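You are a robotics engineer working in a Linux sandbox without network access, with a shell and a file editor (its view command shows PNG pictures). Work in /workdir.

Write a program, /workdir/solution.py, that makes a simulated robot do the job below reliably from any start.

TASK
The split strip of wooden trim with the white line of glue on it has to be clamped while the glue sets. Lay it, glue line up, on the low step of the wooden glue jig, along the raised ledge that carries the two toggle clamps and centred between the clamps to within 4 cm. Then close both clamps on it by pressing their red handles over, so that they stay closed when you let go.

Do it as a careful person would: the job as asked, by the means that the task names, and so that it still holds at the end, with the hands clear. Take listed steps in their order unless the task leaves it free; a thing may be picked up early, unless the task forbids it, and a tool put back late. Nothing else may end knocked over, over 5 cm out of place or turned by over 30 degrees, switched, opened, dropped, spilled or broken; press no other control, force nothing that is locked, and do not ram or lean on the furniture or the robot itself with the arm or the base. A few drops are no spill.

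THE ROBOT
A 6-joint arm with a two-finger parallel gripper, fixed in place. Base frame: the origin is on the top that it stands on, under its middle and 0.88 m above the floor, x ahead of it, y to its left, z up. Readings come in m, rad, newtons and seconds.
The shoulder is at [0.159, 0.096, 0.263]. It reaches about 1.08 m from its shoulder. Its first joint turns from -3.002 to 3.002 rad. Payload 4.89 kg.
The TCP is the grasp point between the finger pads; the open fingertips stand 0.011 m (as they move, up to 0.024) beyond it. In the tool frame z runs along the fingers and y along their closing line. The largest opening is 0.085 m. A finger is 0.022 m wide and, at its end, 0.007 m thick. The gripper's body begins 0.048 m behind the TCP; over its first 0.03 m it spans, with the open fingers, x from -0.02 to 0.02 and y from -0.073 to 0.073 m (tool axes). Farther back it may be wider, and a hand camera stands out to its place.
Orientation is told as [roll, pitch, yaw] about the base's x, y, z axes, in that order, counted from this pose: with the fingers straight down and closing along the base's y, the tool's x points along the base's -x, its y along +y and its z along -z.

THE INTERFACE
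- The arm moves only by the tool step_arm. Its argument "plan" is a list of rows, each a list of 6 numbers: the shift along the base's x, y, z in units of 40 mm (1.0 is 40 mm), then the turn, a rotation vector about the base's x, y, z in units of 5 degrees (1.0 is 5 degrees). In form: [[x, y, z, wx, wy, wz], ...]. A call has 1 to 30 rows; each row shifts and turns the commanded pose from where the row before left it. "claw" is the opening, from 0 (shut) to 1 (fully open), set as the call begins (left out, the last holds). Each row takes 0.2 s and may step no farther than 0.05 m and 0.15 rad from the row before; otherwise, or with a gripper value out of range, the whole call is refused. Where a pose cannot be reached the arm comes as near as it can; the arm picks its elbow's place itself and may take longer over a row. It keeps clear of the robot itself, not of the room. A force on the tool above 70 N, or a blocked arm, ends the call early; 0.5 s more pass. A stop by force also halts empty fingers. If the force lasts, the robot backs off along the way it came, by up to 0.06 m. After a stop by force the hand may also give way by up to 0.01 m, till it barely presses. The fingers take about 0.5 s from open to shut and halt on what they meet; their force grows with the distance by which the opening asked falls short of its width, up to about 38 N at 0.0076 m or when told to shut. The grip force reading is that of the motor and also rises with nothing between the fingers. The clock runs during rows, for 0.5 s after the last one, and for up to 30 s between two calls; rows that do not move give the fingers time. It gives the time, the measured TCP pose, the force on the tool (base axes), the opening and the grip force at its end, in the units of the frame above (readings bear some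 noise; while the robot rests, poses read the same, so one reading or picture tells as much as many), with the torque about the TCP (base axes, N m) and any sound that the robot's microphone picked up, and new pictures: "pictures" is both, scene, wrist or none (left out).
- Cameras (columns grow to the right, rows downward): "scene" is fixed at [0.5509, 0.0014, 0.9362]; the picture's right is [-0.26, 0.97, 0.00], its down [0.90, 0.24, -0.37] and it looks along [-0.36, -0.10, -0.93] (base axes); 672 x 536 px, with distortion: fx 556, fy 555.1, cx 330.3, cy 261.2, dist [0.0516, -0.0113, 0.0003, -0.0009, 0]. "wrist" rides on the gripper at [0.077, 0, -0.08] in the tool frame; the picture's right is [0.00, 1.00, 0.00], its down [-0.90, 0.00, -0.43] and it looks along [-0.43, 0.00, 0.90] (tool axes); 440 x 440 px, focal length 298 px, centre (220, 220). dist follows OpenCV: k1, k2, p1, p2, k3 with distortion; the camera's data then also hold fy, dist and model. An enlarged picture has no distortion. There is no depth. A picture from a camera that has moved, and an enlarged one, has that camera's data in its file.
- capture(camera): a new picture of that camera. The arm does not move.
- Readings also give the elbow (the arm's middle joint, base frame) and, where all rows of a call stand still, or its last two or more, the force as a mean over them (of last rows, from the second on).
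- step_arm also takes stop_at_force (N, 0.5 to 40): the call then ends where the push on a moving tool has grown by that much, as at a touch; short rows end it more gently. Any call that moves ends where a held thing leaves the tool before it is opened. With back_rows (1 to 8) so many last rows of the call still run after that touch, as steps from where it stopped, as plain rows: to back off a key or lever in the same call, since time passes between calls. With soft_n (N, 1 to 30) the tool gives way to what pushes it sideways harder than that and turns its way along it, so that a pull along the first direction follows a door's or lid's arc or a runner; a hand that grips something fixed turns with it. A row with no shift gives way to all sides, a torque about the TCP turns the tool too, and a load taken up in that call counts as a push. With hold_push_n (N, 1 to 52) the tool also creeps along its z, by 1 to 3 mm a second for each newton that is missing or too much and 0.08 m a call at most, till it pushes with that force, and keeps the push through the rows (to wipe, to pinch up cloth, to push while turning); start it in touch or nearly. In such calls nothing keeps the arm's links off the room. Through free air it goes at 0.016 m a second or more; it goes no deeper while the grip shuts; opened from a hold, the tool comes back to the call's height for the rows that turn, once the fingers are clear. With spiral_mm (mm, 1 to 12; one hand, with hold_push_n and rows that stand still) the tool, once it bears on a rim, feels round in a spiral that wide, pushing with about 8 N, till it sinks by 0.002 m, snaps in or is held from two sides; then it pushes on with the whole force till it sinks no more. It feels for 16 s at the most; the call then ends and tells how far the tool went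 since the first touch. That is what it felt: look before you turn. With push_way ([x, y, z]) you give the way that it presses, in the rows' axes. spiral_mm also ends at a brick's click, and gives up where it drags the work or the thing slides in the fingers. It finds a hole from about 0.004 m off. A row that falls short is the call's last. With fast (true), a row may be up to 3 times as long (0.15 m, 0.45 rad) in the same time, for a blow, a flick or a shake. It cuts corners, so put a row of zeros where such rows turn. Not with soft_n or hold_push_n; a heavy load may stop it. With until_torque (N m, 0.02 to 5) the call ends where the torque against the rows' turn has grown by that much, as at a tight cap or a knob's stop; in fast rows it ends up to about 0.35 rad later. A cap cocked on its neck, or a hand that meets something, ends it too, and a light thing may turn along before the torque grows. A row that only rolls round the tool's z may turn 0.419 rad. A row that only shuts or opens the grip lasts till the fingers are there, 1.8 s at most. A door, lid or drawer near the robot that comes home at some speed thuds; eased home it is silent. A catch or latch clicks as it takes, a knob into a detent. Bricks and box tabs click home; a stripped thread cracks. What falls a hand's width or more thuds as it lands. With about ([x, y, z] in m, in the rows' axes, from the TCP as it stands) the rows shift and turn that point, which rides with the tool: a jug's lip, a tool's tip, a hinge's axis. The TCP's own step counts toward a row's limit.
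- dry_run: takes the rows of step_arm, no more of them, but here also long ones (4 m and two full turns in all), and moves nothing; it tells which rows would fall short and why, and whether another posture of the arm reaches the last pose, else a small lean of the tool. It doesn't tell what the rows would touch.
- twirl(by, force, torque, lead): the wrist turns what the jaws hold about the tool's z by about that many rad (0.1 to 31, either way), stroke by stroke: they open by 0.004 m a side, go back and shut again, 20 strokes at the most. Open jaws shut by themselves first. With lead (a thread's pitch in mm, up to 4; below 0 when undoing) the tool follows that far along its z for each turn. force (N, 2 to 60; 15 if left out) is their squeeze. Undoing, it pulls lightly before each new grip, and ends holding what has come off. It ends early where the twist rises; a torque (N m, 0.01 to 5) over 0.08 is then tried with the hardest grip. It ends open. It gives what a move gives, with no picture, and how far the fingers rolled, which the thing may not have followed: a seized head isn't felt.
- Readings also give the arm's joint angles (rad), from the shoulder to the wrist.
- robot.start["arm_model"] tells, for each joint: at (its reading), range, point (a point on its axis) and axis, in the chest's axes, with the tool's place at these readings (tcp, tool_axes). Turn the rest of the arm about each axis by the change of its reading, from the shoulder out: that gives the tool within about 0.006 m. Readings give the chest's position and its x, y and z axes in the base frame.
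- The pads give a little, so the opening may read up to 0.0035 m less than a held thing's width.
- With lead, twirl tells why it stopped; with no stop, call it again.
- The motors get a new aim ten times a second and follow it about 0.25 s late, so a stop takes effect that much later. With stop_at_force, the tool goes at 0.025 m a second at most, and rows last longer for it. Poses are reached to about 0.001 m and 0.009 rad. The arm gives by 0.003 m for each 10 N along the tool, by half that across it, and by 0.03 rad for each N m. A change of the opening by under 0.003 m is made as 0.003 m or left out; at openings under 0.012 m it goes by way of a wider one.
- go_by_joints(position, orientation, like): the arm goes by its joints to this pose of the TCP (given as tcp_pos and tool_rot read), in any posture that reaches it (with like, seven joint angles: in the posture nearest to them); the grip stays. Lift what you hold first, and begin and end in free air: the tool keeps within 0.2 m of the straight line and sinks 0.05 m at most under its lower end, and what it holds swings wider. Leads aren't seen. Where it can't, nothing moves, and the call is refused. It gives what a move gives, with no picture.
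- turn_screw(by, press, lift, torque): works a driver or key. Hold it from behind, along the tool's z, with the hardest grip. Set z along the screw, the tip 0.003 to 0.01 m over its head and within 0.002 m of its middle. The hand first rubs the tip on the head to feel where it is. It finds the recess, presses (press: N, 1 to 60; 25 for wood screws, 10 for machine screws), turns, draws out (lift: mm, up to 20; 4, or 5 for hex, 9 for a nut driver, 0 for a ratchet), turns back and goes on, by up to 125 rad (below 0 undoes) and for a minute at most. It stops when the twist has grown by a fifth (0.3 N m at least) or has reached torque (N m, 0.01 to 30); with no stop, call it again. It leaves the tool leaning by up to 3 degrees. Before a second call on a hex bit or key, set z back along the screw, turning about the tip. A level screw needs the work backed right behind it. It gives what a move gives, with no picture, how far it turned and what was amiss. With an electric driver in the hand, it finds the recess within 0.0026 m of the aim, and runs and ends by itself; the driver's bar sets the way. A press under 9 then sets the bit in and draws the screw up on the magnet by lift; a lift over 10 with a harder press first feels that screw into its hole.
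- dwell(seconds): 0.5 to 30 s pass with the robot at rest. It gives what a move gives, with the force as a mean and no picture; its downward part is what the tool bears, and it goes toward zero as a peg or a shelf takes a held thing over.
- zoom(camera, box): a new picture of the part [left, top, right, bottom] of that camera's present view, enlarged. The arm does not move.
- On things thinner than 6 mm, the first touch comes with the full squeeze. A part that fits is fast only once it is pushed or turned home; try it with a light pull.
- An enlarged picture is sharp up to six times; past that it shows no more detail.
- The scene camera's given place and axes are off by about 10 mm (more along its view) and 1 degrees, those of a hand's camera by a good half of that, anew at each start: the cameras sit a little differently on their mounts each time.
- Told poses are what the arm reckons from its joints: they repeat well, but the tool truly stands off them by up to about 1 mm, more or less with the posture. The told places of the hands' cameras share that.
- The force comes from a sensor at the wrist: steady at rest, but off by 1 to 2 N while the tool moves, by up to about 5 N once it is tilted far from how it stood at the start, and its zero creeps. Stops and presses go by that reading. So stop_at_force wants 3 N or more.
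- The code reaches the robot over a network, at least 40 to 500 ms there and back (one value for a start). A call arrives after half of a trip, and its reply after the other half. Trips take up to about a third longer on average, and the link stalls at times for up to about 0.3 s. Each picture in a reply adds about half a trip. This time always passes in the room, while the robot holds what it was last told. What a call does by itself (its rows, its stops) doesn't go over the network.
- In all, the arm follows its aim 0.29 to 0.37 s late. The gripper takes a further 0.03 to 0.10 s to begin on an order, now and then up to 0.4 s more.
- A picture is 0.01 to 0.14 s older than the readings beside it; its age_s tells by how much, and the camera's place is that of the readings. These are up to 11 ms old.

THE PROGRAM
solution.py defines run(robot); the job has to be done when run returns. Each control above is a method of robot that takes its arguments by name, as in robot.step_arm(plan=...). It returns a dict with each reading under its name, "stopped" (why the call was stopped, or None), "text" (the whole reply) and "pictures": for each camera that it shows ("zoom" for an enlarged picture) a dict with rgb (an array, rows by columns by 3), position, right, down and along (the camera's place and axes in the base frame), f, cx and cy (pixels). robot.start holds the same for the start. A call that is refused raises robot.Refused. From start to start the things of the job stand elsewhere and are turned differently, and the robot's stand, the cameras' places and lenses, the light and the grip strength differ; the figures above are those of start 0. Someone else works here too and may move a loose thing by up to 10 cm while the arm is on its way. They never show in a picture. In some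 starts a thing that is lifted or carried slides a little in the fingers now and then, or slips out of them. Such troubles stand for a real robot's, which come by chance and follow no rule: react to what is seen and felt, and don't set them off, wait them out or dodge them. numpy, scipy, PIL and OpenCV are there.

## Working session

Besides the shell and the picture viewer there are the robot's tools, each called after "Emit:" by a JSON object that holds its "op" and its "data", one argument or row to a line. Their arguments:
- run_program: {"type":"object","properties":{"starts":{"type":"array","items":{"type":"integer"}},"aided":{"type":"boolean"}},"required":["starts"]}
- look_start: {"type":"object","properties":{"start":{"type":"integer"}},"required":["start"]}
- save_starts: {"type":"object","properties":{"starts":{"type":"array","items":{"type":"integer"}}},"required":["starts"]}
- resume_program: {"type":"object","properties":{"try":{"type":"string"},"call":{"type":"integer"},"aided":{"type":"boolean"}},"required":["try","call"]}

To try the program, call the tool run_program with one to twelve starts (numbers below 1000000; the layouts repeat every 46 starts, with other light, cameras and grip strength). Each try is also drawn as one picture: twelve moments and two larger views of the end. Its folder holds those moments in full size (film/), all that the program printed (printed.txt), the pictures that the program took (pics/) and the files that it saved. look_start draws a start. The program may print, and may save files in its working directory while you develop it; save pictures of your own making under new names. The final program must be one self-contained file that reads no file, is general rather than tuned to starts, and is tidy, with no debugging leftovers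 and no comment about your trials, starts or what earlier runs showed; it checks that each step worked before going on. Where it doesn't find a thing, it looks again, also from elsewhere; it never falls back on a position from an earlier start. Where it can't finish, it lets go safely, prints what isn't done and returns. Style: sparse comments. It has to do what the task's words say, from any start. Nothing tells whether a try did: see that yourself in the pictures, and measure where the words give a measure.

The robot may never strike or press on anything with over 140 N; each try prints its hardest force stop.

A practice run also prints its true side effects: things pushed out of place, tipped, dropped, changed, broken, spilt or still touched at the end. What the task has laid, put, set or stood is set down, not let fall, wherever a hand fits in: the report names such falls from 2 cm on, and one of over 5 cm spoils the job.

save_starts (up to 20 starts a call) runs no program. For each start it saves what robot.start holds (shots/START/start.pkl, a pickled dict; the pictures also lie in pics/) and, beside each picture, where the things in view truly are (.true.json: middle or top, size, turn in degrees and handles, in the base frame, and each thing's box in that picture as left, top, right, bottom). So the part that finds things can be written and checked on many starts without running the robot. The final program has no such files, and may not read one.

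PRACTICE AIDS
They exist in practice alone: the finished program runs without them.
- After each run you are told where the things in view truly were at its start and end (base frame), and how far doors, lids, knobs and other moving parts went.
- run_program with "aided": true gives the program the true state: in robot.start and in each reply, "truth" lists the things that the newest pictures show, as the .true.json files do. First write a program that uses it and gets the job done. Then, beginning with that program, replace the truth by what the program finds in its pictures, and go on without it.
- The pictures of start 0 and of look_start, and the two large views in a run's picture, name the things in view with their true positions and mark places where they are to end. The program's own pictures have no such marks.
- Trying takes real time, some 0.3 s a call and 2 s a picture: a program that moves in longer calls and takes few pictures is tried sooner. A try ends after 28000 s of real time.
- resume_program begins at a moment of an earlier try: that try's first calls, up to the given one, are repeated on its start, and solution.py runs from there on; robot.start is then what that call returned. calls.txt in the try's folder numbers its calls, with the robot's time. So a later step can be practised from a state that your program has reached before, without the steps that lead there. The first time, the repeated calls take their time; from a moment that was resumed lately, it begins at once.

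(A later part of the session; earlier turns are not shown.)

```bash
cd /workdir; cat > summ.py <<'E'
import json,pickle,sys,glob,os
import numpy as np
for s in sorted(int(x) for x in os.listdir('shots')):
    st=pickle.load(open(f'shots/{s}/start.pkl','rb'))
    T={}
    for c in ('scene','wrist'):
        for t in json.load(open(f'shots/{s}/pics/000_{c}.true.json'))['things']:
            T.setdefault(t['name'],t)
    tr=T.get('split pine trim',{}); b=T.get('glue jig bed',{})
    print(s,'trim',tr.get('centre'),tr.get('yaw'),'bed',b.get('top'),b.get('yaw'),'sh',st['arm_model']['point'][1], np.round(st['arm_model']['point'][0],2),[n for n in T if 'clamp' not in n and 'trim' not in n and 'jig' not in n], [ (t.get('now')) for n,t in T.items() if n.endswith('clamp')])
E
python3 summ.py
cat > mont.py <<'E'
import sys,cv2,numpy as np
def mont(files,out,cols,scale=1.0,labels=None):
    ims=[cv2.imread(f) if isinstance(f,str) else f for f in files]
    ims=[cv2.resize(i,None,fx=scale,fy=scale,interpolation=cv2.INTER_AREA if scale<1 else cv2.INTER_CUBIC) for i in ims]
    h=max(i.shape[0] for i in ims);w=max(i.shape[1] for i in ims)
    rows=(len(ims)+cols-1)//cols
    M=np.zeros((rows*h,cols*w,3),np.uint8)
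    for k,i in enumerate(ims):
        r,c=divmod(k,cols);M[r*h:r*h+i.shape[0],c*w:c*w+i.shape[1]]=i
        if labels: cv2.putText(M,str(labels[k]),(c*w+3,r*h+16),0,0.55,(0,255,255),2)
    cv2.imwrite(out,M)
E
python3 -c "
from mont import *
for a in range(0,46,12):
    S=list(range(a,min(a+12,46)))
    mont([f'shots/{s}/pics/000_scene.png' for s in S],f'/tmp/m{a}.png',4,0.72,S)
"
```

```text
0 trim [0.389, 0.105, 0.011] 180.0 bed [0.38, -0.065, 0.018] -180.0 sh [0.1588, 0.0964, 0.0] [0.06 0.   0.  ] ['sanding block'] [-80.0, -80.0]
1 trim [0.248, 0.09, 0.011] 25.0 bed [0.43, -0.065, 0.018] -180.0 sh [0.1855, 0.0573, 0.0] [0.06 0.   0.  ] [] [-80.0, -80.0]
2 trim [0.258, 0.035, 0.011] 34.0 bed [0.43, -0.115, 0.018] -180.0 sh [0.1367, 0.1147, 0.0] [0.06 0.   0.  ] ['sanding block'] [-80.0, -80.0]
3 trim [0.38, 0.031, 0.011] 160.0 bed [0.43, -0.115, 0.018] -180.0 sh [0.1657, 0.0888, 0.0] [0.06 0.   0.  ] [] [-80.0, -80.0]
4 trim [0.322, 0.105, 0.011] 164.0 bed [0.43, -0.065, 0.018] -180.0 sh [0.1745, 0.077, 0.0] [0.06 0.   0.  ] [] [-80.0, -80.0]
5 trim [0.281, 0.032, 0.011] 6.0 bed [0.43, -0.065, 0.018] -180.0 sh [0.197, 0.0162, 0.0] [0.06 0.   0.  ] [] [-80.0, -80.0]
6 trim [0.422, 0.069, 0.011] 168.0 bed [0.43, -0.065, 0.018] -180.0 sh [0.145, 0.1087, 0.0] [0.06 0.   0.  ] [] [-80.0, -80.0]
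7 trim [0.268, 0.07, 0.011] 156.0 bed [0.43, -0.065, 0.018] -180.0 sh [0.147, 0.1071, 0.0] [0.06 0.   0.  ] [] [-80.0, -80.0]
8 trim [0.243, 0.218, 0.011] -126.0 bed [0.35, 0.187, 0.018] -135.0 sh [0.1001, 0.132, 0.0] [0.06 0.   0.  ] [] [-80.0, -80.0]
9 trim [0.431, 0.045, 0.011] 0.0 bed [0.43, -0.115, 0.018] -180.0 sh [0.0527, 0.1378, 0.0] [0.06 0.   0.  ] ['sanding block'] [-80.0, -80.0]
10 trim [0.285, 0.056, 0.011] 18.0 bed [0.43, -0.065, 0.018] -180.0 sh [0.1918, 0.041, 0.0] [0.06 0.   0.  ] [] [-80.0, -80.0]
11 trim [0.237, 0.095, 0.011] 176.0 bed [0.43, -0.065, 0.018] -180.0 sh [0.1947, 0.0301, 0.0] [0.06 0.   0.  ] [] [-80.0, -80.0]
12 trim [0.376, 0.094, 0.011] 159.0 bed [0.43, -0.065, 0.018] -180.0 sh [0.153, 0.102, 0.0] [0.06 0.   0.  ] ['sanding block'] [-80.0, -80.0]
13 trim [0.382, 0.08, 0.011] 160.0 bed [0.43, -0.065, 0.018] -180.0 sh [0.0362, 0.1359, 0.0] [0.06 0.   0.  ] ['sanding block'] [-80.0, -80.0]
14 trim [0.36, 0.075, 0.011] 180.0 bed [0.38, -0.115, 0.018] -180.0 sh [0.1711, 0.0819, 0.0] [0.06 0.   0.  ] [] [-80.0, -80.0]
15 trim [0.366, 0.093, 0.011] -166.0 bed [0.43, -0.065, 0.018] -180.0 sh [0.0598, 0.138, 0.0] [0.06 0.   0.  ] ['sanding block'] [-80.0, -80.0]
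16 trim [0.213, 0.245, 0.011] -114.0 bed [0.35, 0.187, 0.018] -135.0 sh [0.1422, 0.1108, 0.0] [0.06 0.   0.  ] [] [-80.0, -80.0]
17 trim [0.328, 0.109, 0.011] 171.0 bed [0.43, -0.065, 0.018] -180.0 sh [0.0304, 0.1348, 0.0] [0.06 0.   0.  ] ['sanding block'] [-80.0, -80.0]
18 trim [0.414, -0.017, 0.011] 6.0 bed [0.43, -0.115, 0.018] -180.0 sh [0.1904, 0.0452, 0.0] [0.06 0.   0.  ] [] [-80.0, -80.0]
19 trim [0.33, 0.124, 0.011] 176.0 bed [0.43, -0.065, 0.018] -180.0 sh [0.1805, 0.0673, 0.0] [0.06 0.   0.  ] [] [-80.0, -80.0]
20 trim [0.209, 0.231, 0.011] 44.0 bed [0.35, 0.187, 0.018] -135.0 sh [0.1402, 0.1123, 0.0] [0.06 0.   0.  ] [] [-80.0, -80.0]
21 trim [0.359, 0.039, 0.011] -168.0 bed [0.43, -0.065, 0.018] -180.0 sh [0.1258, 0.1213, 0.0] [0.06 0.   0.  ] ['sanding block'] [-80.0, -80.0]
22 trim [0.422, 0.08, 0.011] 5.0 bed [0.43, -0.065, 0.018] -180.0 sh [0.107, 0.1298, 0.0] [0.06 0.   0.  ] ['sanding block'] [-80.0, -80.0]
23 trim [0.325, 0.056, 0.011] -164.0 bed [0.43, -0.065, 0.018] -180.0 sh [0.0273, 0.1341, 0.0] [0.06 0.   0.  ] ['sanding block'] [-80.0, -80.0]
24 trim [0.303, 0.133, 0.011] 180.0 bed [0.43, -0.065, 0.018] -180.0 sh [0.1058, 0.1302, 0.0] [0.06 0.   0.  ] ['sanding block'] [-80.0, -80.0]
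25 trim [0.35, 0.071, 0.011] -18.0 bed [0.43, -0.065, 0.018] -180.0 sh [0.1839, 0.0608, 0.0] [0.06 0.   0.  ] [] [-80.0, -80.0]
26 trim [0.287, 0.068, 0.011] -19.0 bed [0.43, -0.065, 0.018] -180.0 sh [0.0599, 0.138, 0.0] [0.06 0.   0.  ] ['sanding block'] [-80.0, -80.0]
27 trim [0.329, 0.047, 0.011] 175.0 bed [0.43, -0.065, 0.018] -180.0 sh [0.139, 0.1131, 0.0] [0.06 0.   0.  ] ['sanding block'] [-80.0, -80.0]
28 trim [0.304, 0.112, 0.011] -3.0 bed [0.43, -0.065, 0.018] -180.0 sh [0.0493, 0.1376, 0.0] [0.06 0.   0.  ] ['sanding block'] [-80.0, -80.0]
29 trim [0.345, 0.05, 0.011] -179.0 bed [0.43, -0.065, 0.018] -180.0 sh [0.1881, 0.0514, 0.0] [0.06 0.   0.  ] [] [-80.0, -80.0]
30 trim [0.406, 0.104, 0.011] 10.0 bed [0.43, -0.065, 0.018] -180.0 sh [0.1594, 0.0958, 0.0] [0.06 0.   0.  ] [] [-80.0, -80.0]
31 trim [0.377, 0.084, 0.011] 21.0 bed [0.43, -0.065, 0.018] -180.0 sh [0.14, 0.1124, 0.0] [0.06 0.   0.  ] ['sanding block'] [-80.0, -80.0]
32 trim [0.383, 0.091, 0.011] 0.0 bed [0.38, -0.065, 0.018] -180.0 sh [0.1209, 0.1239, 0.0] [0.06 0.   0.  ] ['sanding block'] [-80.0, -80.0]
33 trim [0.218, 0.241, 0.011] -119.0 bed [0.35, 0.187, 0.018] -135.0 sh [0.0037, 0.126, 0.0] [0.06 0.   0.  ] ['sanding block'] [-80.0, -80.0]
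34 trim [0.207, 0.242, 0.011] -106.0 bed [0.35, 0.187, 0.018] -135.0 sh [0.0899, 0.1347, 0.0] [0.06 0.   0.  ] [] [-80.0, -80.0]
35 trim [0.394, 0.092, 0.011] 161.0 bed [0.43, -0.065, 0.018] -180.0 sh [0.1836, 0.0613, 0.0] [0.06 0.   0.  ] [] [-80.0, -80.0]
36 trim [0.237, 0.093, 0.011] 178.0 bed [0.43, -0.065, 0.018] -180.0 sh [0.1604, 0.0947, 0.0] [0.06 0.   0.  ] [] [-80.0, -80.0]
37 trim [0.423, 0.075, 0.011] -19.0 bed [0.43, -0.065, 0.018] -180.0 sh [0.1768, 0.0735, 0.0] [0.06 0.   0.  ] [] [-80.0, -80.0]
38 trim [0.393, 0.066, 0.011] -179.0 bed [0.38, -0.115, 0.018] -180.0 sh [0.0523, 0.1378, 0.0] [0.06 0.   0.  ] ['sanding block'] [-80.0, -80.0]
39 trim [0.374, 0.007, 0.011] -9.0 bed [0.38, -0.115, 0.018] -180.0 sh [0.0537, 0.1379, 0.0] [0.06 0.   0.  ] ['sanding block'] [-80.0, -80.0]
40 trim [0.41, 0.13, 0.011] -180.0 bed [0.43, -0.065, 0.018] -180.0 sh [0.1744, 0.0771, 0.0] [0.06 0.   0.  ] [] [-80.0, -80.0]
41 trim [0.355, 0.037, 0.011] 176.0 bed [0.43, -0.065, 0.018] -180.0 sh [0.034, 0.1355, 0.0] [0.06 0.   0.  ] ['sanding block'] [-80.0, -80.0]
42 trim [0.304, 0.054, 0.011] -165.0 bed [0.43, -0.065, 0.018] -180.0 sh [0.0264, 0.1338, 0.0] [0.06 0.   0.  ] ['sanding block'] [-80.0, -80.0]
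43 trim [0.423, 0.073, 0.011] -27.0 bed [0.43, -0.065, 0.018] -180.0 sh [0.1378, 0.114, 0.0] [0.06 0.   0.  ] [] [-80.0, -80.0]
44 trim [0.412, 0.078, 0.011] 1.0 bed [0.43, -0.115, 0.018] -180.0 sh [0.1878, 0.0522, 0.0] [0.06 0.   0.  ] [] [-80.0, -80.0]
45 trim [0.408, 0.031, 0.011] -179.0 bed [0.38, -0.065, 0.018] -180.0 sh [0.0964, 0.1331, 0.0] [0.06 0.   0.  ] ['sanding block'] [-80.0, -80.0]
```

View /tmp/m0.png

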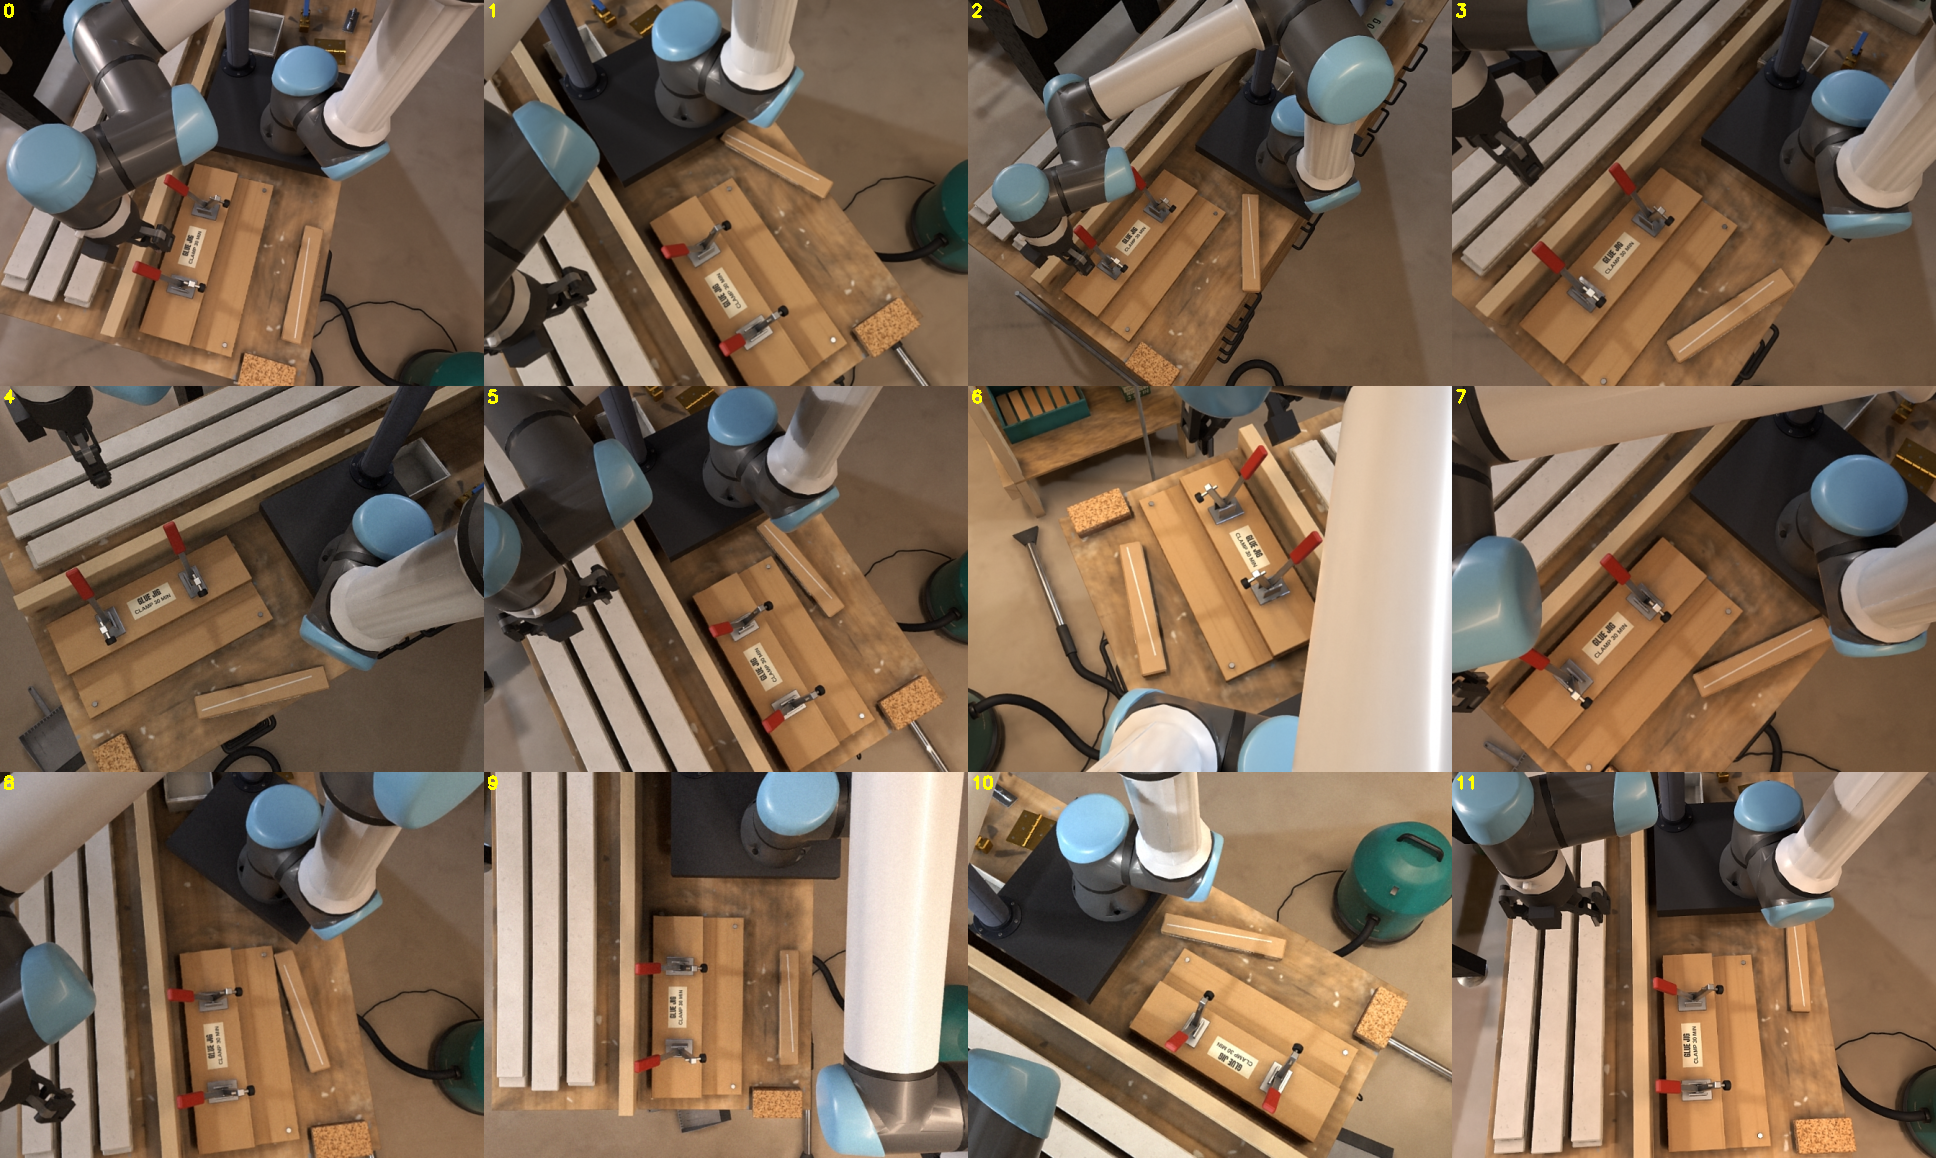

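View /tmp/m12.png

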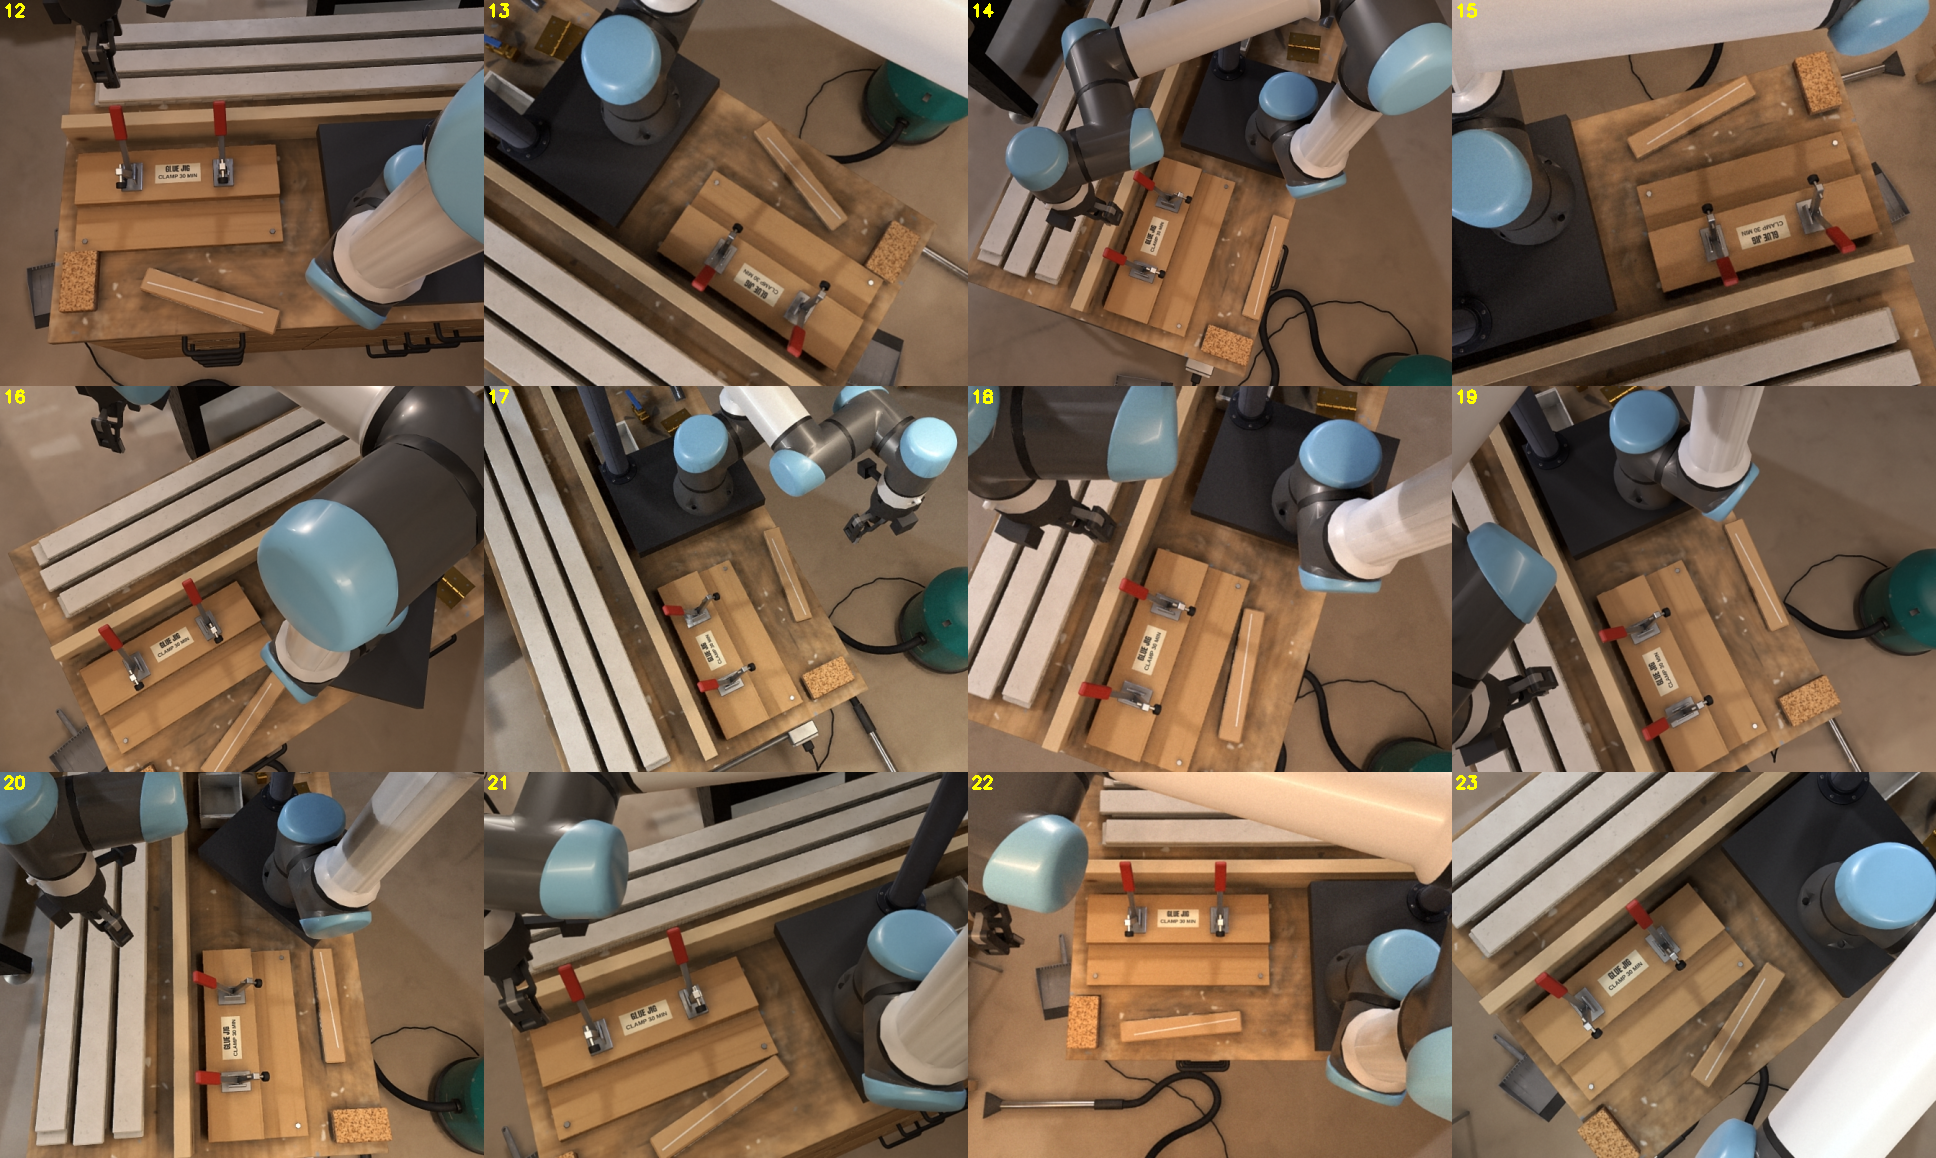

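View /tmp/m24.png

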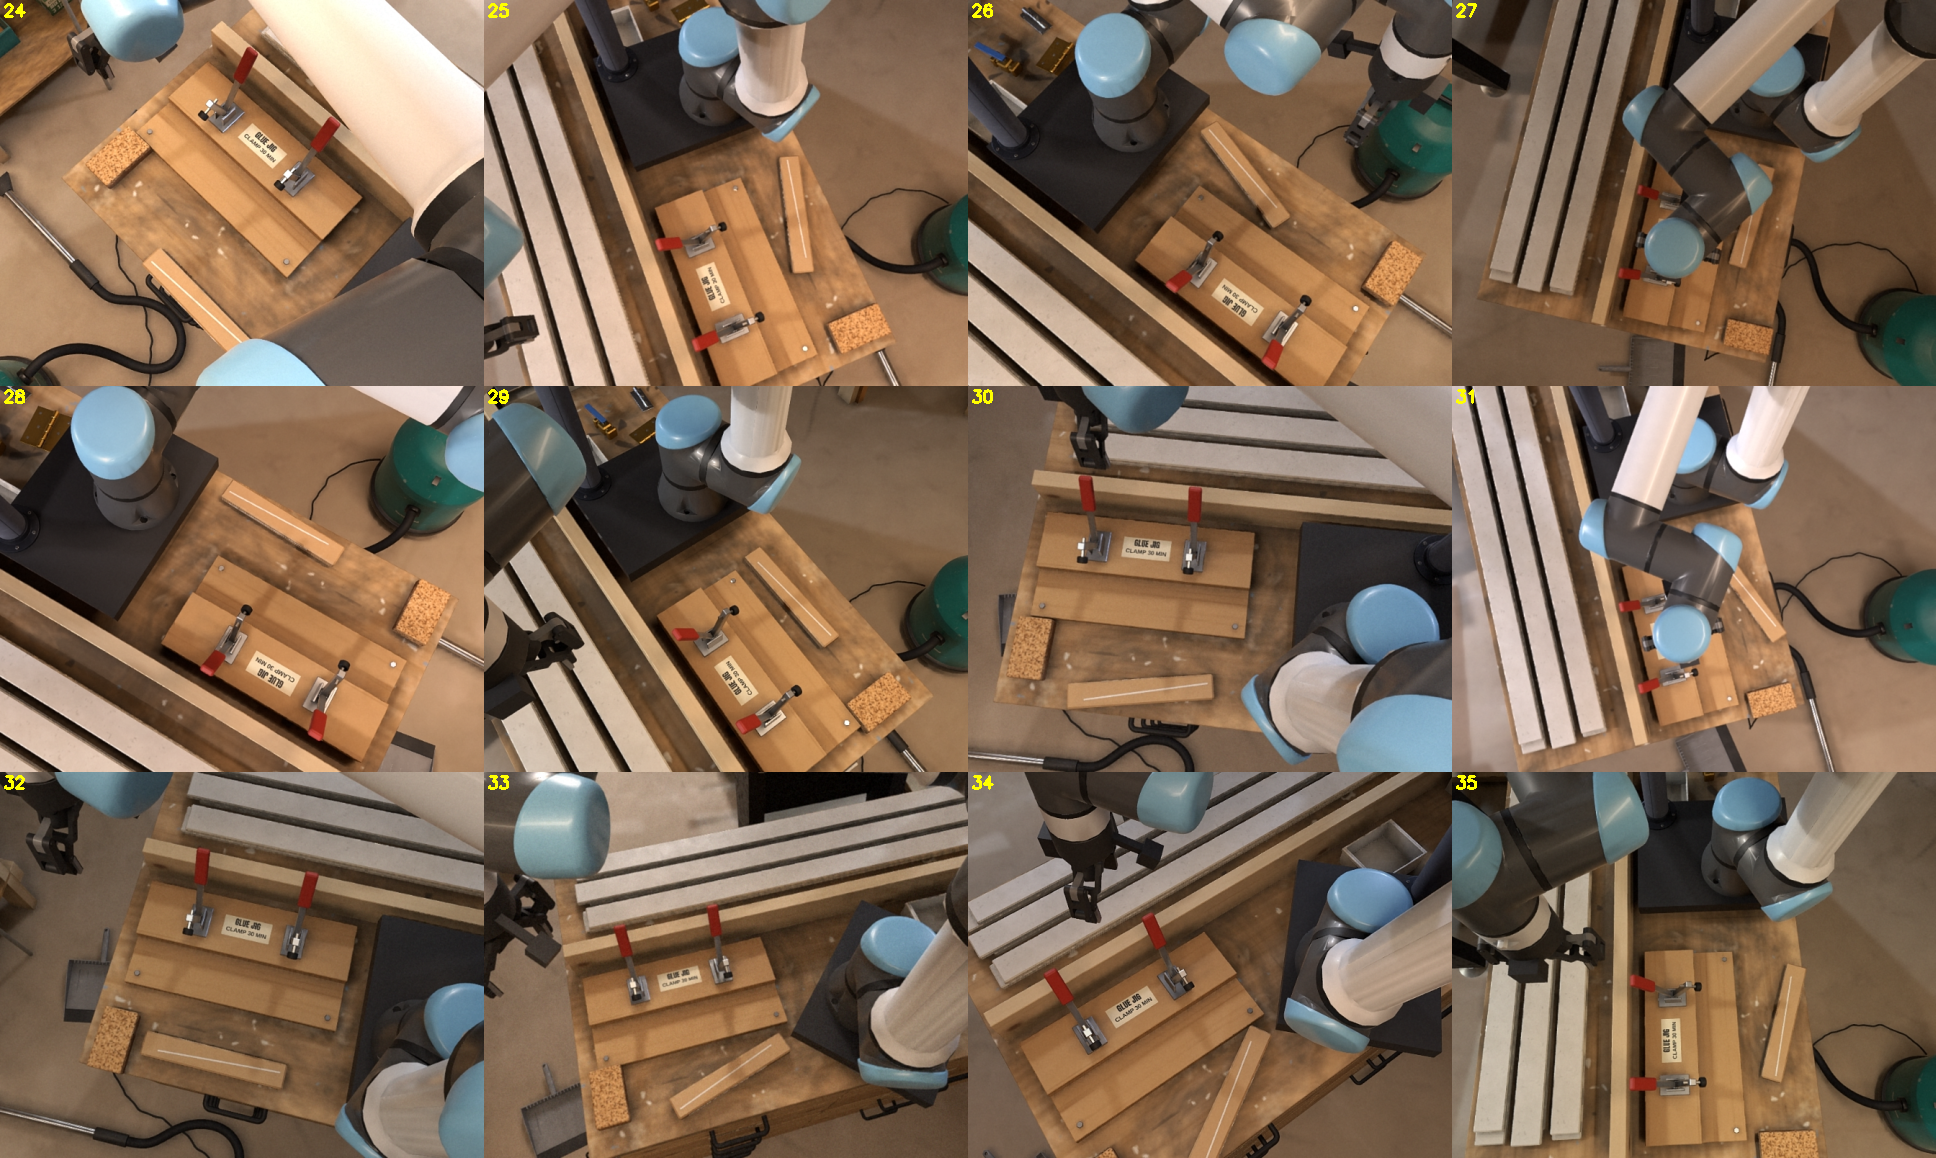

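```bash
cd /workdir; cat > solution.py <<'E'
import numpy as np, pickle
from scipy.spatial.transform import Rotation as Rot
R0=np.diag([-1.,1,-1])
def rot(r): return Rot.from_euler('xyz',r).as_matrix()@R0
class A:
    def __init__(s,robot): s.r=robot; s.last=robot.start
    def go(s,p,rpy,pictures='none',**kw):
        p0=np.array(s.last['tcp_pos']);Ra=rot(s.last['tool_rot'])
        d=np.array(p)-p0; w=Rot.from_matrix(rot(rpy)@Ra.T).as_rotvec()
        n=int(max(1,np.ceil(np.linalg.norm(d)/0.035),np.ceil(np.linalg.norm(w)/0.12)))
        row=list(d/n/0.04)+list(np.degrees(w)/n/5)
        s.last=s.r.step_arm(plan=[row]*n,pictures=pictures,**kw)
        print(s.last['text'])
        return s.last
def run(robot):
    a=A(robot); out=[]
    def snap():
        r=robot.capture(camera='wrist'); out.append(r); print(r['text'])
    a.go([0.44,0.0,0.35],[0,0,0]);snap()
    a.go([0.38,-0.03,0.25],[0,0,0]);snap()
    a.go([0.6,-0.1,0.25],[0,0.9,0]);snap()
    a.go([0.45,0.03,0.25],[0,0,-1.57]);snap()
    a.go([0.38,0.0,0.14],[-0.3,0,-1.57]);snap()
    out.append(robot.zoom(camera='scene',box=[170,220,400,500]))
    a.go([0.38,0.0,0.3],[0,0,0]);
    a.go([0.38,0.1,0.15],[0,0,0]);
    out.append(robot.capture(camera='scene'))
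    a.go([0.30,-0.1,0.28],[0,-0.6,0]);snap()
    pickle.dump(out,open('out.pkl','wb'))
E
```

```text
(no output)
```

Emit:
{"op": "run_program", "data": {
  "starts": [0],
  "aided": true
}}

```text
start 0: the program ran to its end; ended at 19 s after 16 calls; force stops 0; side effects: none; picture: runs/004_start0/film.png
truly, at the start (base frame, m): split pine trim middle [0.389, 0.105, 0.011], turned 180.0 degrees; glue jig bed top [0.38, -0.065, 0.018], turned -180.0 degrees; left toggle clamp middle [0.47, -0.187, 0.143], turned to -80.0 degrees (shut -80.0, open 0.0); right toggle clamp middle [0.29, -0.187, 0.143], turned to -80.0 degrees (shut -80.0, open 0.0); left toggle clamp rubber pad middle [0.47, -0.096, 0.128], slid to -0.0 (shut 0.0, open 0.007); left toggle clamp arm middle [0.47, -0.129, 0.107], turned to -69.4 degrees (shut -75.0, open 4.0); right toggle clamp rubber pad middle [0.29, -0.096, 0.128], slid to -0.0 (shut 0.0, open 0.007); right toggle clamp arm middle [0.29, -0.129, 0.107], turned to -69.4 degrees (shut -75.0, open 4.0); sanding block middle [0.594, 0.07, 0.015], turned 90.0 degrees
truly, at the end (base frame, m): split pine trim middle [0.389, 0.105, 0.011], turned 180.0 degrees; glue jig bed top [0.38, -0.065, 0.018], turned -180.0 degrees; left toggle clamp middle [0.47, -0.187, 0.143], turned to -80.0 degrees (shut -80.0, open 0.0); right toggle clamp middle [0.29, -0.187, 0.143], turned to -80.0 degrees (shut -80.0, open 0.0); right toggle clamp rubber pad middle [0.29, -0.096, 0.128], slid to -0.0 (shut 0.0, open 0.007); right toggle clamp arm middle [0.29, -0.129, 0.107], turned to -69.4 degrees (shut -75.0, open 4.0); left toggle clamp rubber pad middle [0.47, -0.096, 0.128], slid to -0.0 (shut 0.0, open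 0.007); left toggle clamp arm middle [0.47, -0.129, 0.107], turned to -69.4 degrees (shut -75.0, open 4.0); sanding block middle [0.594, 0.07, 0.015], turned 90.0 degrees; brass hinges drawer middle [0.327, -0.022, -0.133], slid to 0.0 (shut 0.0, open 0.38)
truly, parts that move: left toggle clamp turns from -80 (shut) to 0 (open) degrees: -80 at the start, -80 to -80 on the way, -80 at the end; right toggle clamp turns from -80 (shut) to 0 (open) degrees: -80 at the start, -80 to -80 on the way, -80 at the end; left toggle clamp rubber pad slides from 0 (shut) to 7 (open) mm: -0 at the start, -0 to -0 on the way, -0 at the end; left toggle clamp arm turns from -75 (shut) to 4 (open) degrees: -69.4 at the start, -69.4 to -69.4 on the way, -69.4 at the end; right toggle clamp rubber pad slides from 0 (shut) to 7 (open) mm: -0 at the start, -0 to -0 on the way, -0 at the end; right toggle clamp arm turns from -75 (shut) to 4 (open) degrees: -69.4 at the start, -69.4 to -69.4 on the way, -69.4 at the end; brass hinges drawer slides from 0 (shut) to 380 (open) mm: 0 at the start, 0 to 0 on the way, 0 at the end
lbow: [0.33, -0.082, 0.581]
joints allow a turn about the tool's z of: [3.142, -2.793]
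chest position: [-0.0001, 0.0001, 0.2629]
chest axes: [[1.0, 0.0, 0.0], [0.0, 1.0, 0.0], [0.0, 0.0, 1.0]]
taken
time_s: 9.7
tcp_pos: [0.4501, 0.0286, 0.251]
tool_rot: [0.0, 0.005, -1.569]
ft_force: [-0.1, 0.1, 0.8]
moment: [0.0, 0.0, -0.02]
finger_gap: 0.0851
finger_force: 0.1
joint angles: [-0.279, -0.182, 0.0, 2.251, 2.07, 1.566, 1.288]
elbow: [-0.012, 0.0278, 0.681]
joints allow a turn about the tool's z of: [1.745, -4.363]
chest position: [-0.0001, 0.0001, 0.2629]
chest axes: [[1.0, 0.0, 0.0], [0.0, 1.0, 0.0], [0.0, 0.0, 1.0]]
taken
time_s: 11.4
tcp_pos: [0.38, 0.0006, 0.1403]
tool_rot: [-0.295, -0.005, -1.569]
ft_force: [0.2, 0.8, 1.2]
moment: [-0.11, -0.03, 0.05]
finger_gap: 0.0851
finger_force: 0.0
joint angles: [-0.346, 0.012, 0.0, 2.388, 2.122, 1.674, 1.237]
elbow: [0.067, 0.005, 0.688]
joints allow a turn about the tool's z of: [1.745, -4.189]
chest position: [-0.0001, 0.0001, 0.2629]
chest axes: [[1.0, 0.0, 0.0], [0.0, 1.0, 0.0], [0.0, 0.0, 1.0]]
taken
time_s: 15.1
tcp_pos: [0.3802, 0.0004, 0.2995]
tool_rot: [-0.002, 0.002, 0.002]
ft_force: [-0.2, 0.0, 0.1]
moment: [0.0, -0.03, -0.03]
finger_gap: 0.0851
finger_force: 0.1
joint angles: [-0.428, -0.454, 0.0, 2.292, 1.836, 1.573, -0.429]
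elbow: [-0.1069, 0.0838, 0.6449]
joints allow a turn about the tool's z of: [3.491, -2.618]
chest position: [-0.0001, 0.0001, 0.2629]
chest axes: [[1.0, 0.0, 0.0], [0.0, 1.0, 0.0], [0.0, 0.0, 1.0]]
time_s: 17.0
tcp_pos: [0.38, 0.1001, 0.1503]
tool_rot: [-0.004, 0.006, 0.0]
ft_force: [0.2, -0.2, 0.8]
moment: [0.04, 0.04, 0.0]
finger_gap: 0.0851
finger_force: 0.0
joint angles: [-0.105, -0.124, 0.0, 2.536, 2.407, 1.574, -0.105]
elbow: [0.0079, 0.012, 0.6848]
joints allow a turn about the tool's z of: [3.142, -2.967]
chest position: [-0.0001, 0.0001, 0.2629]
chest axes: [[1.0, 0.0, 0.0], [0.0, 1.0, 0.0], [0.0, 0.0, 1.0]]
time_s: 19.0
tcp_pos: [0.3252, -0.0379, 0.2404]
tool_rot: [0.002, -0.423, -0.004]
ft_force: [0.2, 0.5, 0.1]
moment: [-0.06, 0.05, -0.06]
finger_gap: 0.0851
finger_force: 0.0
joint angles: [-1.131, -1.134, 0.0, 2.707, 1.759, 1.19, -1.093]
elbow: [-0.0981, 0.352, 0.4419]
out of reach, approached as far as the arm can: row 6 (row 6: the arm would meet the robot's body; short by 0.015 m and 0.035 rad)
joints allow a turn about the tool's z of: [0.0, -0.349]
chest position: [0.0, 0.0001, 0.2629]
chest axes: [[1.0, -0.0002, 0.0], [0.0002, 1.0, 0.0], [0.0, 0.0, 1.0]]
taken
```

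```bash
cd /workdir; ls -R runs/004_start0 | head -60; cat runs/004_start0/calls.txt; python3 -c "
from mont import *
import glob
f=sorted(glob.glob('runs/004_start0/pics/*wrist.png'));print(f)
mont(f[-6:],'/tmp/a.png',3,1.45)"
```

```text
runs/004_start0:
calls.txt
film
film.png
out.pkl
pics
printed.txt
solution.py

runs/004_start0/film:
00_0s.png
01_0s.png
02_6s.png
03_6s.png
04_11s.png
05_11s.png
06_17s.png
07_17s.png
08_17s.png
09_17s.png
10_19s.png
11_19s.png

runs/004_start0/pics:
000_scene.json
000_scene.png
000_wrist.json
000_wrist.png
002_wrist.json
002_wrist.png
004_wrist.json
004_wrist.png
007_wrist.json
007_wrist.png
009_wrist.json
009_wrist.png
012_wrist.json
012_wrist.png
013_zoom.json
013_zoom.png
017_scene.json
017_scene.png
019_wrist.json
019_wrist.png
1 1.9 s step_arm
2 2.0 s capture
3 3.5 s step_arm
4 3.6 s capture
5 5.9 s step_arm
6 6.0 s capture
7 9.7 s step_arm
8 9.8 s capture
9 11.4 s step_arm
10 11.4 s capture
11 11.5 s zoom
12 15.1 s step_arm
13 17.0 s step_arm
14 17.1 s capture
15 19.0 s step_arm
16 19.1 s capture
['runs/004_start0/pics/000_wrist.png', 'runs/004_start0/pics/002_wrist.png', 'runs/004_start0/pics/004_wrist.png', 'runs/004_start0/pics/007_wrist.png', 'runs/004_start0/pics/009_wrist.png', 'runs/004_start0/pics/012_wrist.png', 'runs/004_start0/pics/019_wrist.png']
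```

View /tmp/a.png

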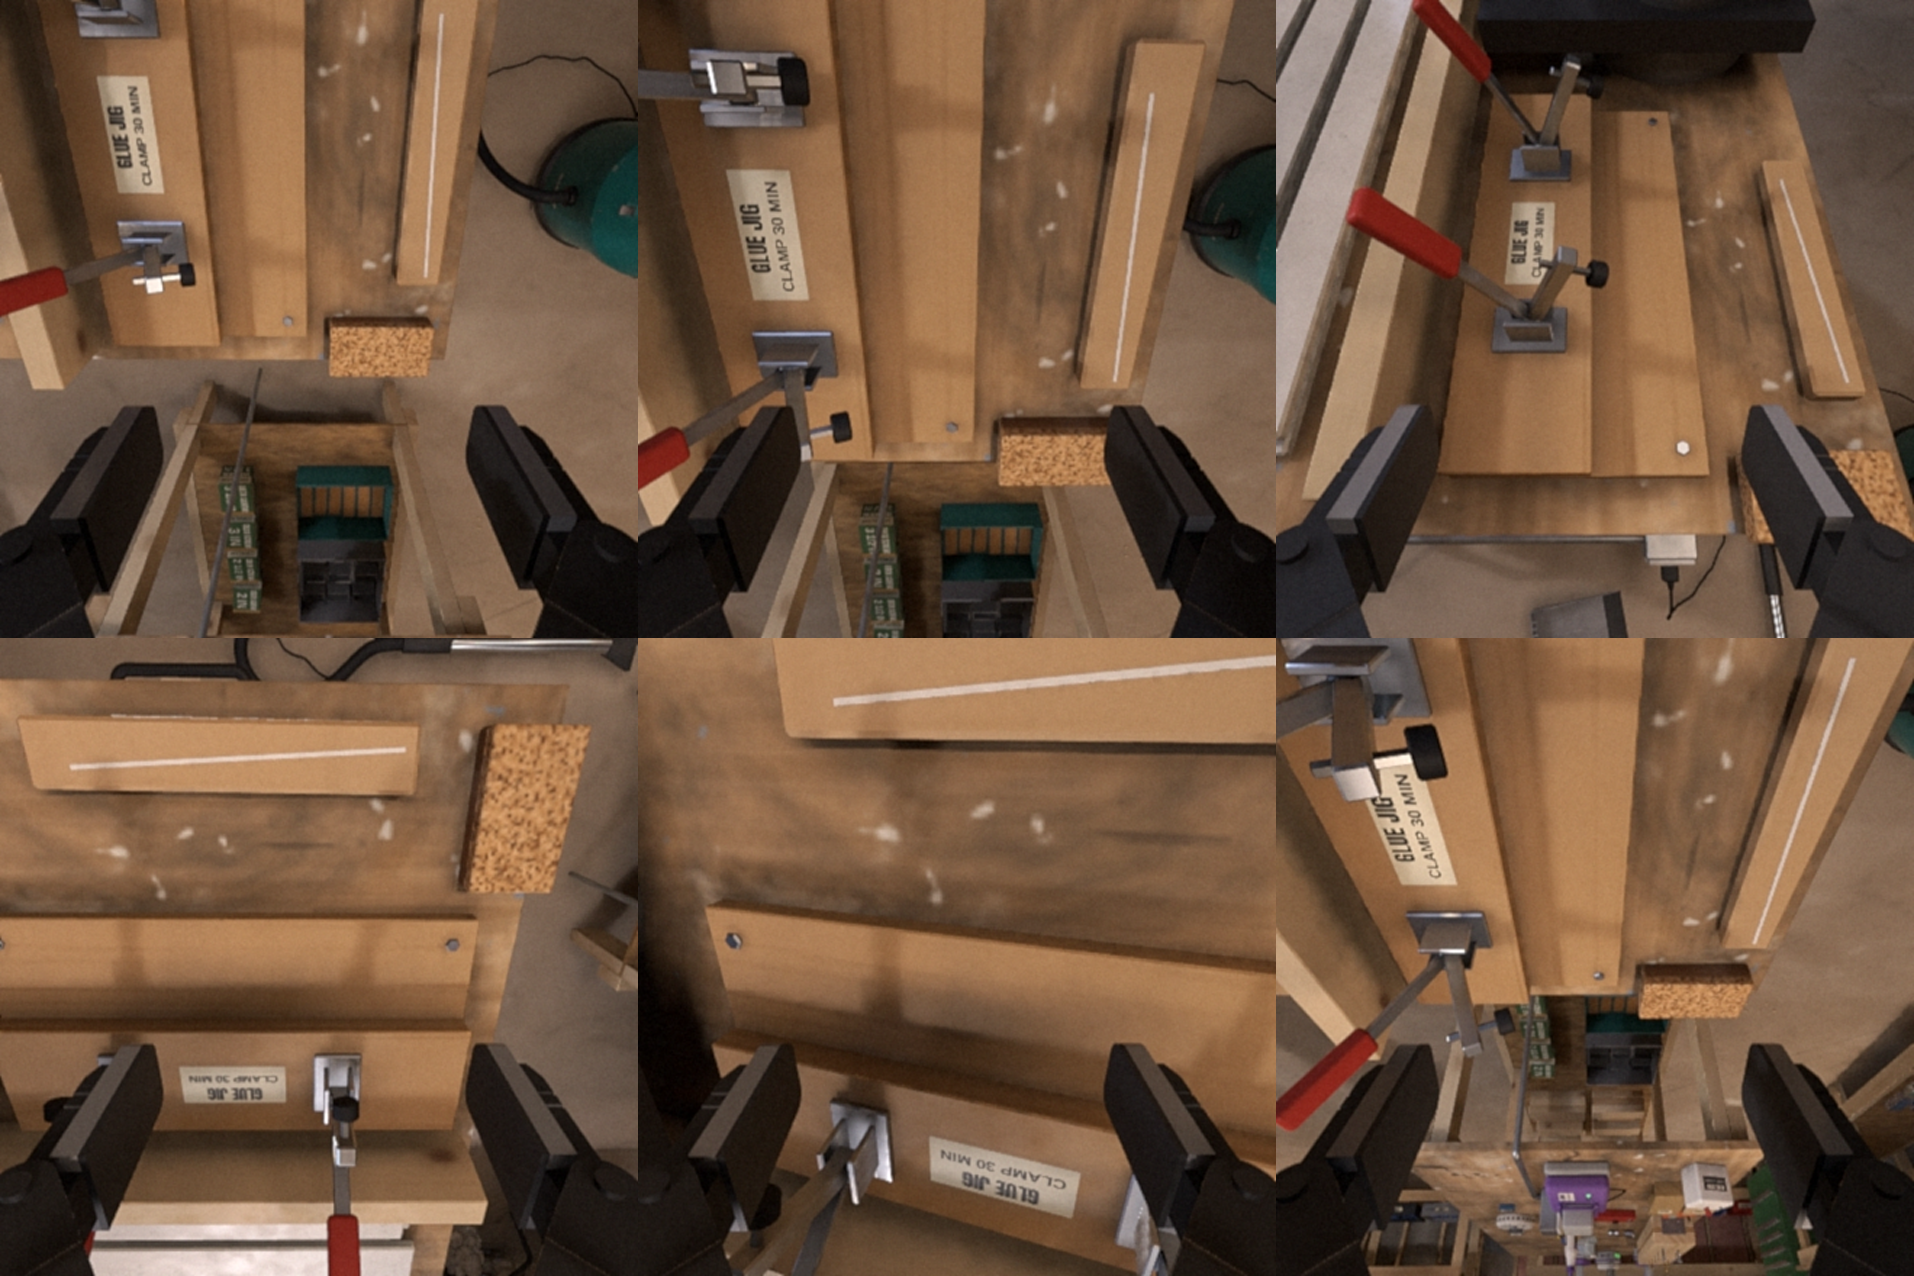

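```bash
cd /workdir; python3 -c "
from mont import *
mont(['runs/004_start0/pics/013_zoom.png','runs/004_start0/pics/017_scene.png'],'/tmp/a.png',2,1.4)"; cat runs/004_start0/pics/013_zoom.json; head -60 runs/004_start0/printed.txt
```

```text
{"position": [0.5509, 0.0014, 0.9362], "right": [-0.2597, 0.9657, 0.0], "down": [0.897, 0.2412, -0.3704], "along": [-0.3577, -0.0962, -0.9289], "f": 1074.7, "cx": 422.7, "cy": 79.7, "age_s": 0.112}time_s: 1.9
tcp_pos: [0.4396, -0.0001, 0.3502]
tool_rot: [-0.004, 0.0, 0.002]
ft_force: [-0.2, 0.5, 0.5]
moment: [-0.06, -0.04, 0.0]
finger_gap: 0.0851
finger_force: 0.1
joint angles: [-0.358, -0.309, 0.0, 2.075, 1.766, 1.574, -0.36]
elbow: [-0.0589, 0.0518, 0.668]
joints allow a turn about the tool's z of: [3.316, -2.618]
chest position: [-0.0001, 0.0001, 0.2629]
chest axes: [[1.0, 0.0001, 0.0], [-0.0001, 1.0, 0.0], [0.0, 0.0, 1.0]]
taken
time_s: 3.5
tcp_pos: [0.3801, -0.0307, 0.2499]
tool_rot: [0.005, 0.0, 0.002]
ft_force: [-0.1, 0.1, 0.7]
moment: [-0.02, -0.01, -0.01]
finger_gap: 0.0851
finger_force: 0.1
joint angles: [-0.529, -0.396, 0.0, 2.396, 1.997, 1.567, -0.531]
elbow: [-0.078, 0.0888, 0.6551]
joints allow a turn about the tool's z of: [3.491, -2.443]
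chest position: [-0.0001, 0.0001, 0.2629]
chest axes: [[1.0, 0.0, 0.0], [0.0, 1.0, 0.0], [0.0, 0.0, 1.0]]
taken
time_s: 5.9
tcp_pos: [0.6004, -0.0997, 0.2492]
tool_rot: [-0.009, 0.899, -0.009]
ft_force: [0.4, 2.1, 1.1]
moment: [-0.2, -0.06, 0.2]
finger_gap: 0.0851
finger_force: 0.0
joint angles: [-0.318, 0.726, 0.0, 1.114, 0.967, 1.82, -0.197]
elbow: [0.33, -0.082, 0.581]
joints allow a turn about the tool's z of: [3.142, -2.793]
chest position: [-0.0001, 0.0001, 0.2629]
chest axes: [[1.0, 0.0, 0.0], [0.0, 1.0, 0.0], [0.0, 0.0, 1.0]]
taken
time_s: 9.7
tcp_pos: [0.4501, 0.0286, 0.251]
tool_rot: [0.0, 0.005, -1.569]
ft_force: [-0.1, 0.1, 0.8]
moment: [0.0, 0.0, -0.02]
finger_gap: 0.0851
finger_force: 0.1
joint angles: [-0.279, -0.182, 0.0, 2.251, 2.07, 1.566, 1.288]
elbow: [-0.012, 0.0278, 0.681]
joints allow a turn about the tool's z of: [1.745, -4.363]
chest position: [-0.0001, 0.0001, 0.2629]
chest axes: [[1.0, 0.0, 0.0], [0.0, 1.0, 0.0], [0.0, 0.0, 1.0]]
taken
time_s: 11.4
tcp_pos: [0.38, 0.0006, 0.1403]
tool_rot: [-0.295, -0.005, -1.569]
ft_force: [0.2, 0.8, 1.2]
moment: [-0.11, -0.03, 0.05]
finger_gap: 0.0851
finger_force: 0.0
joint angles: [-0.346, 0.012, 0.0, 2.388, 2.122, 1.674, 1.237]
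```

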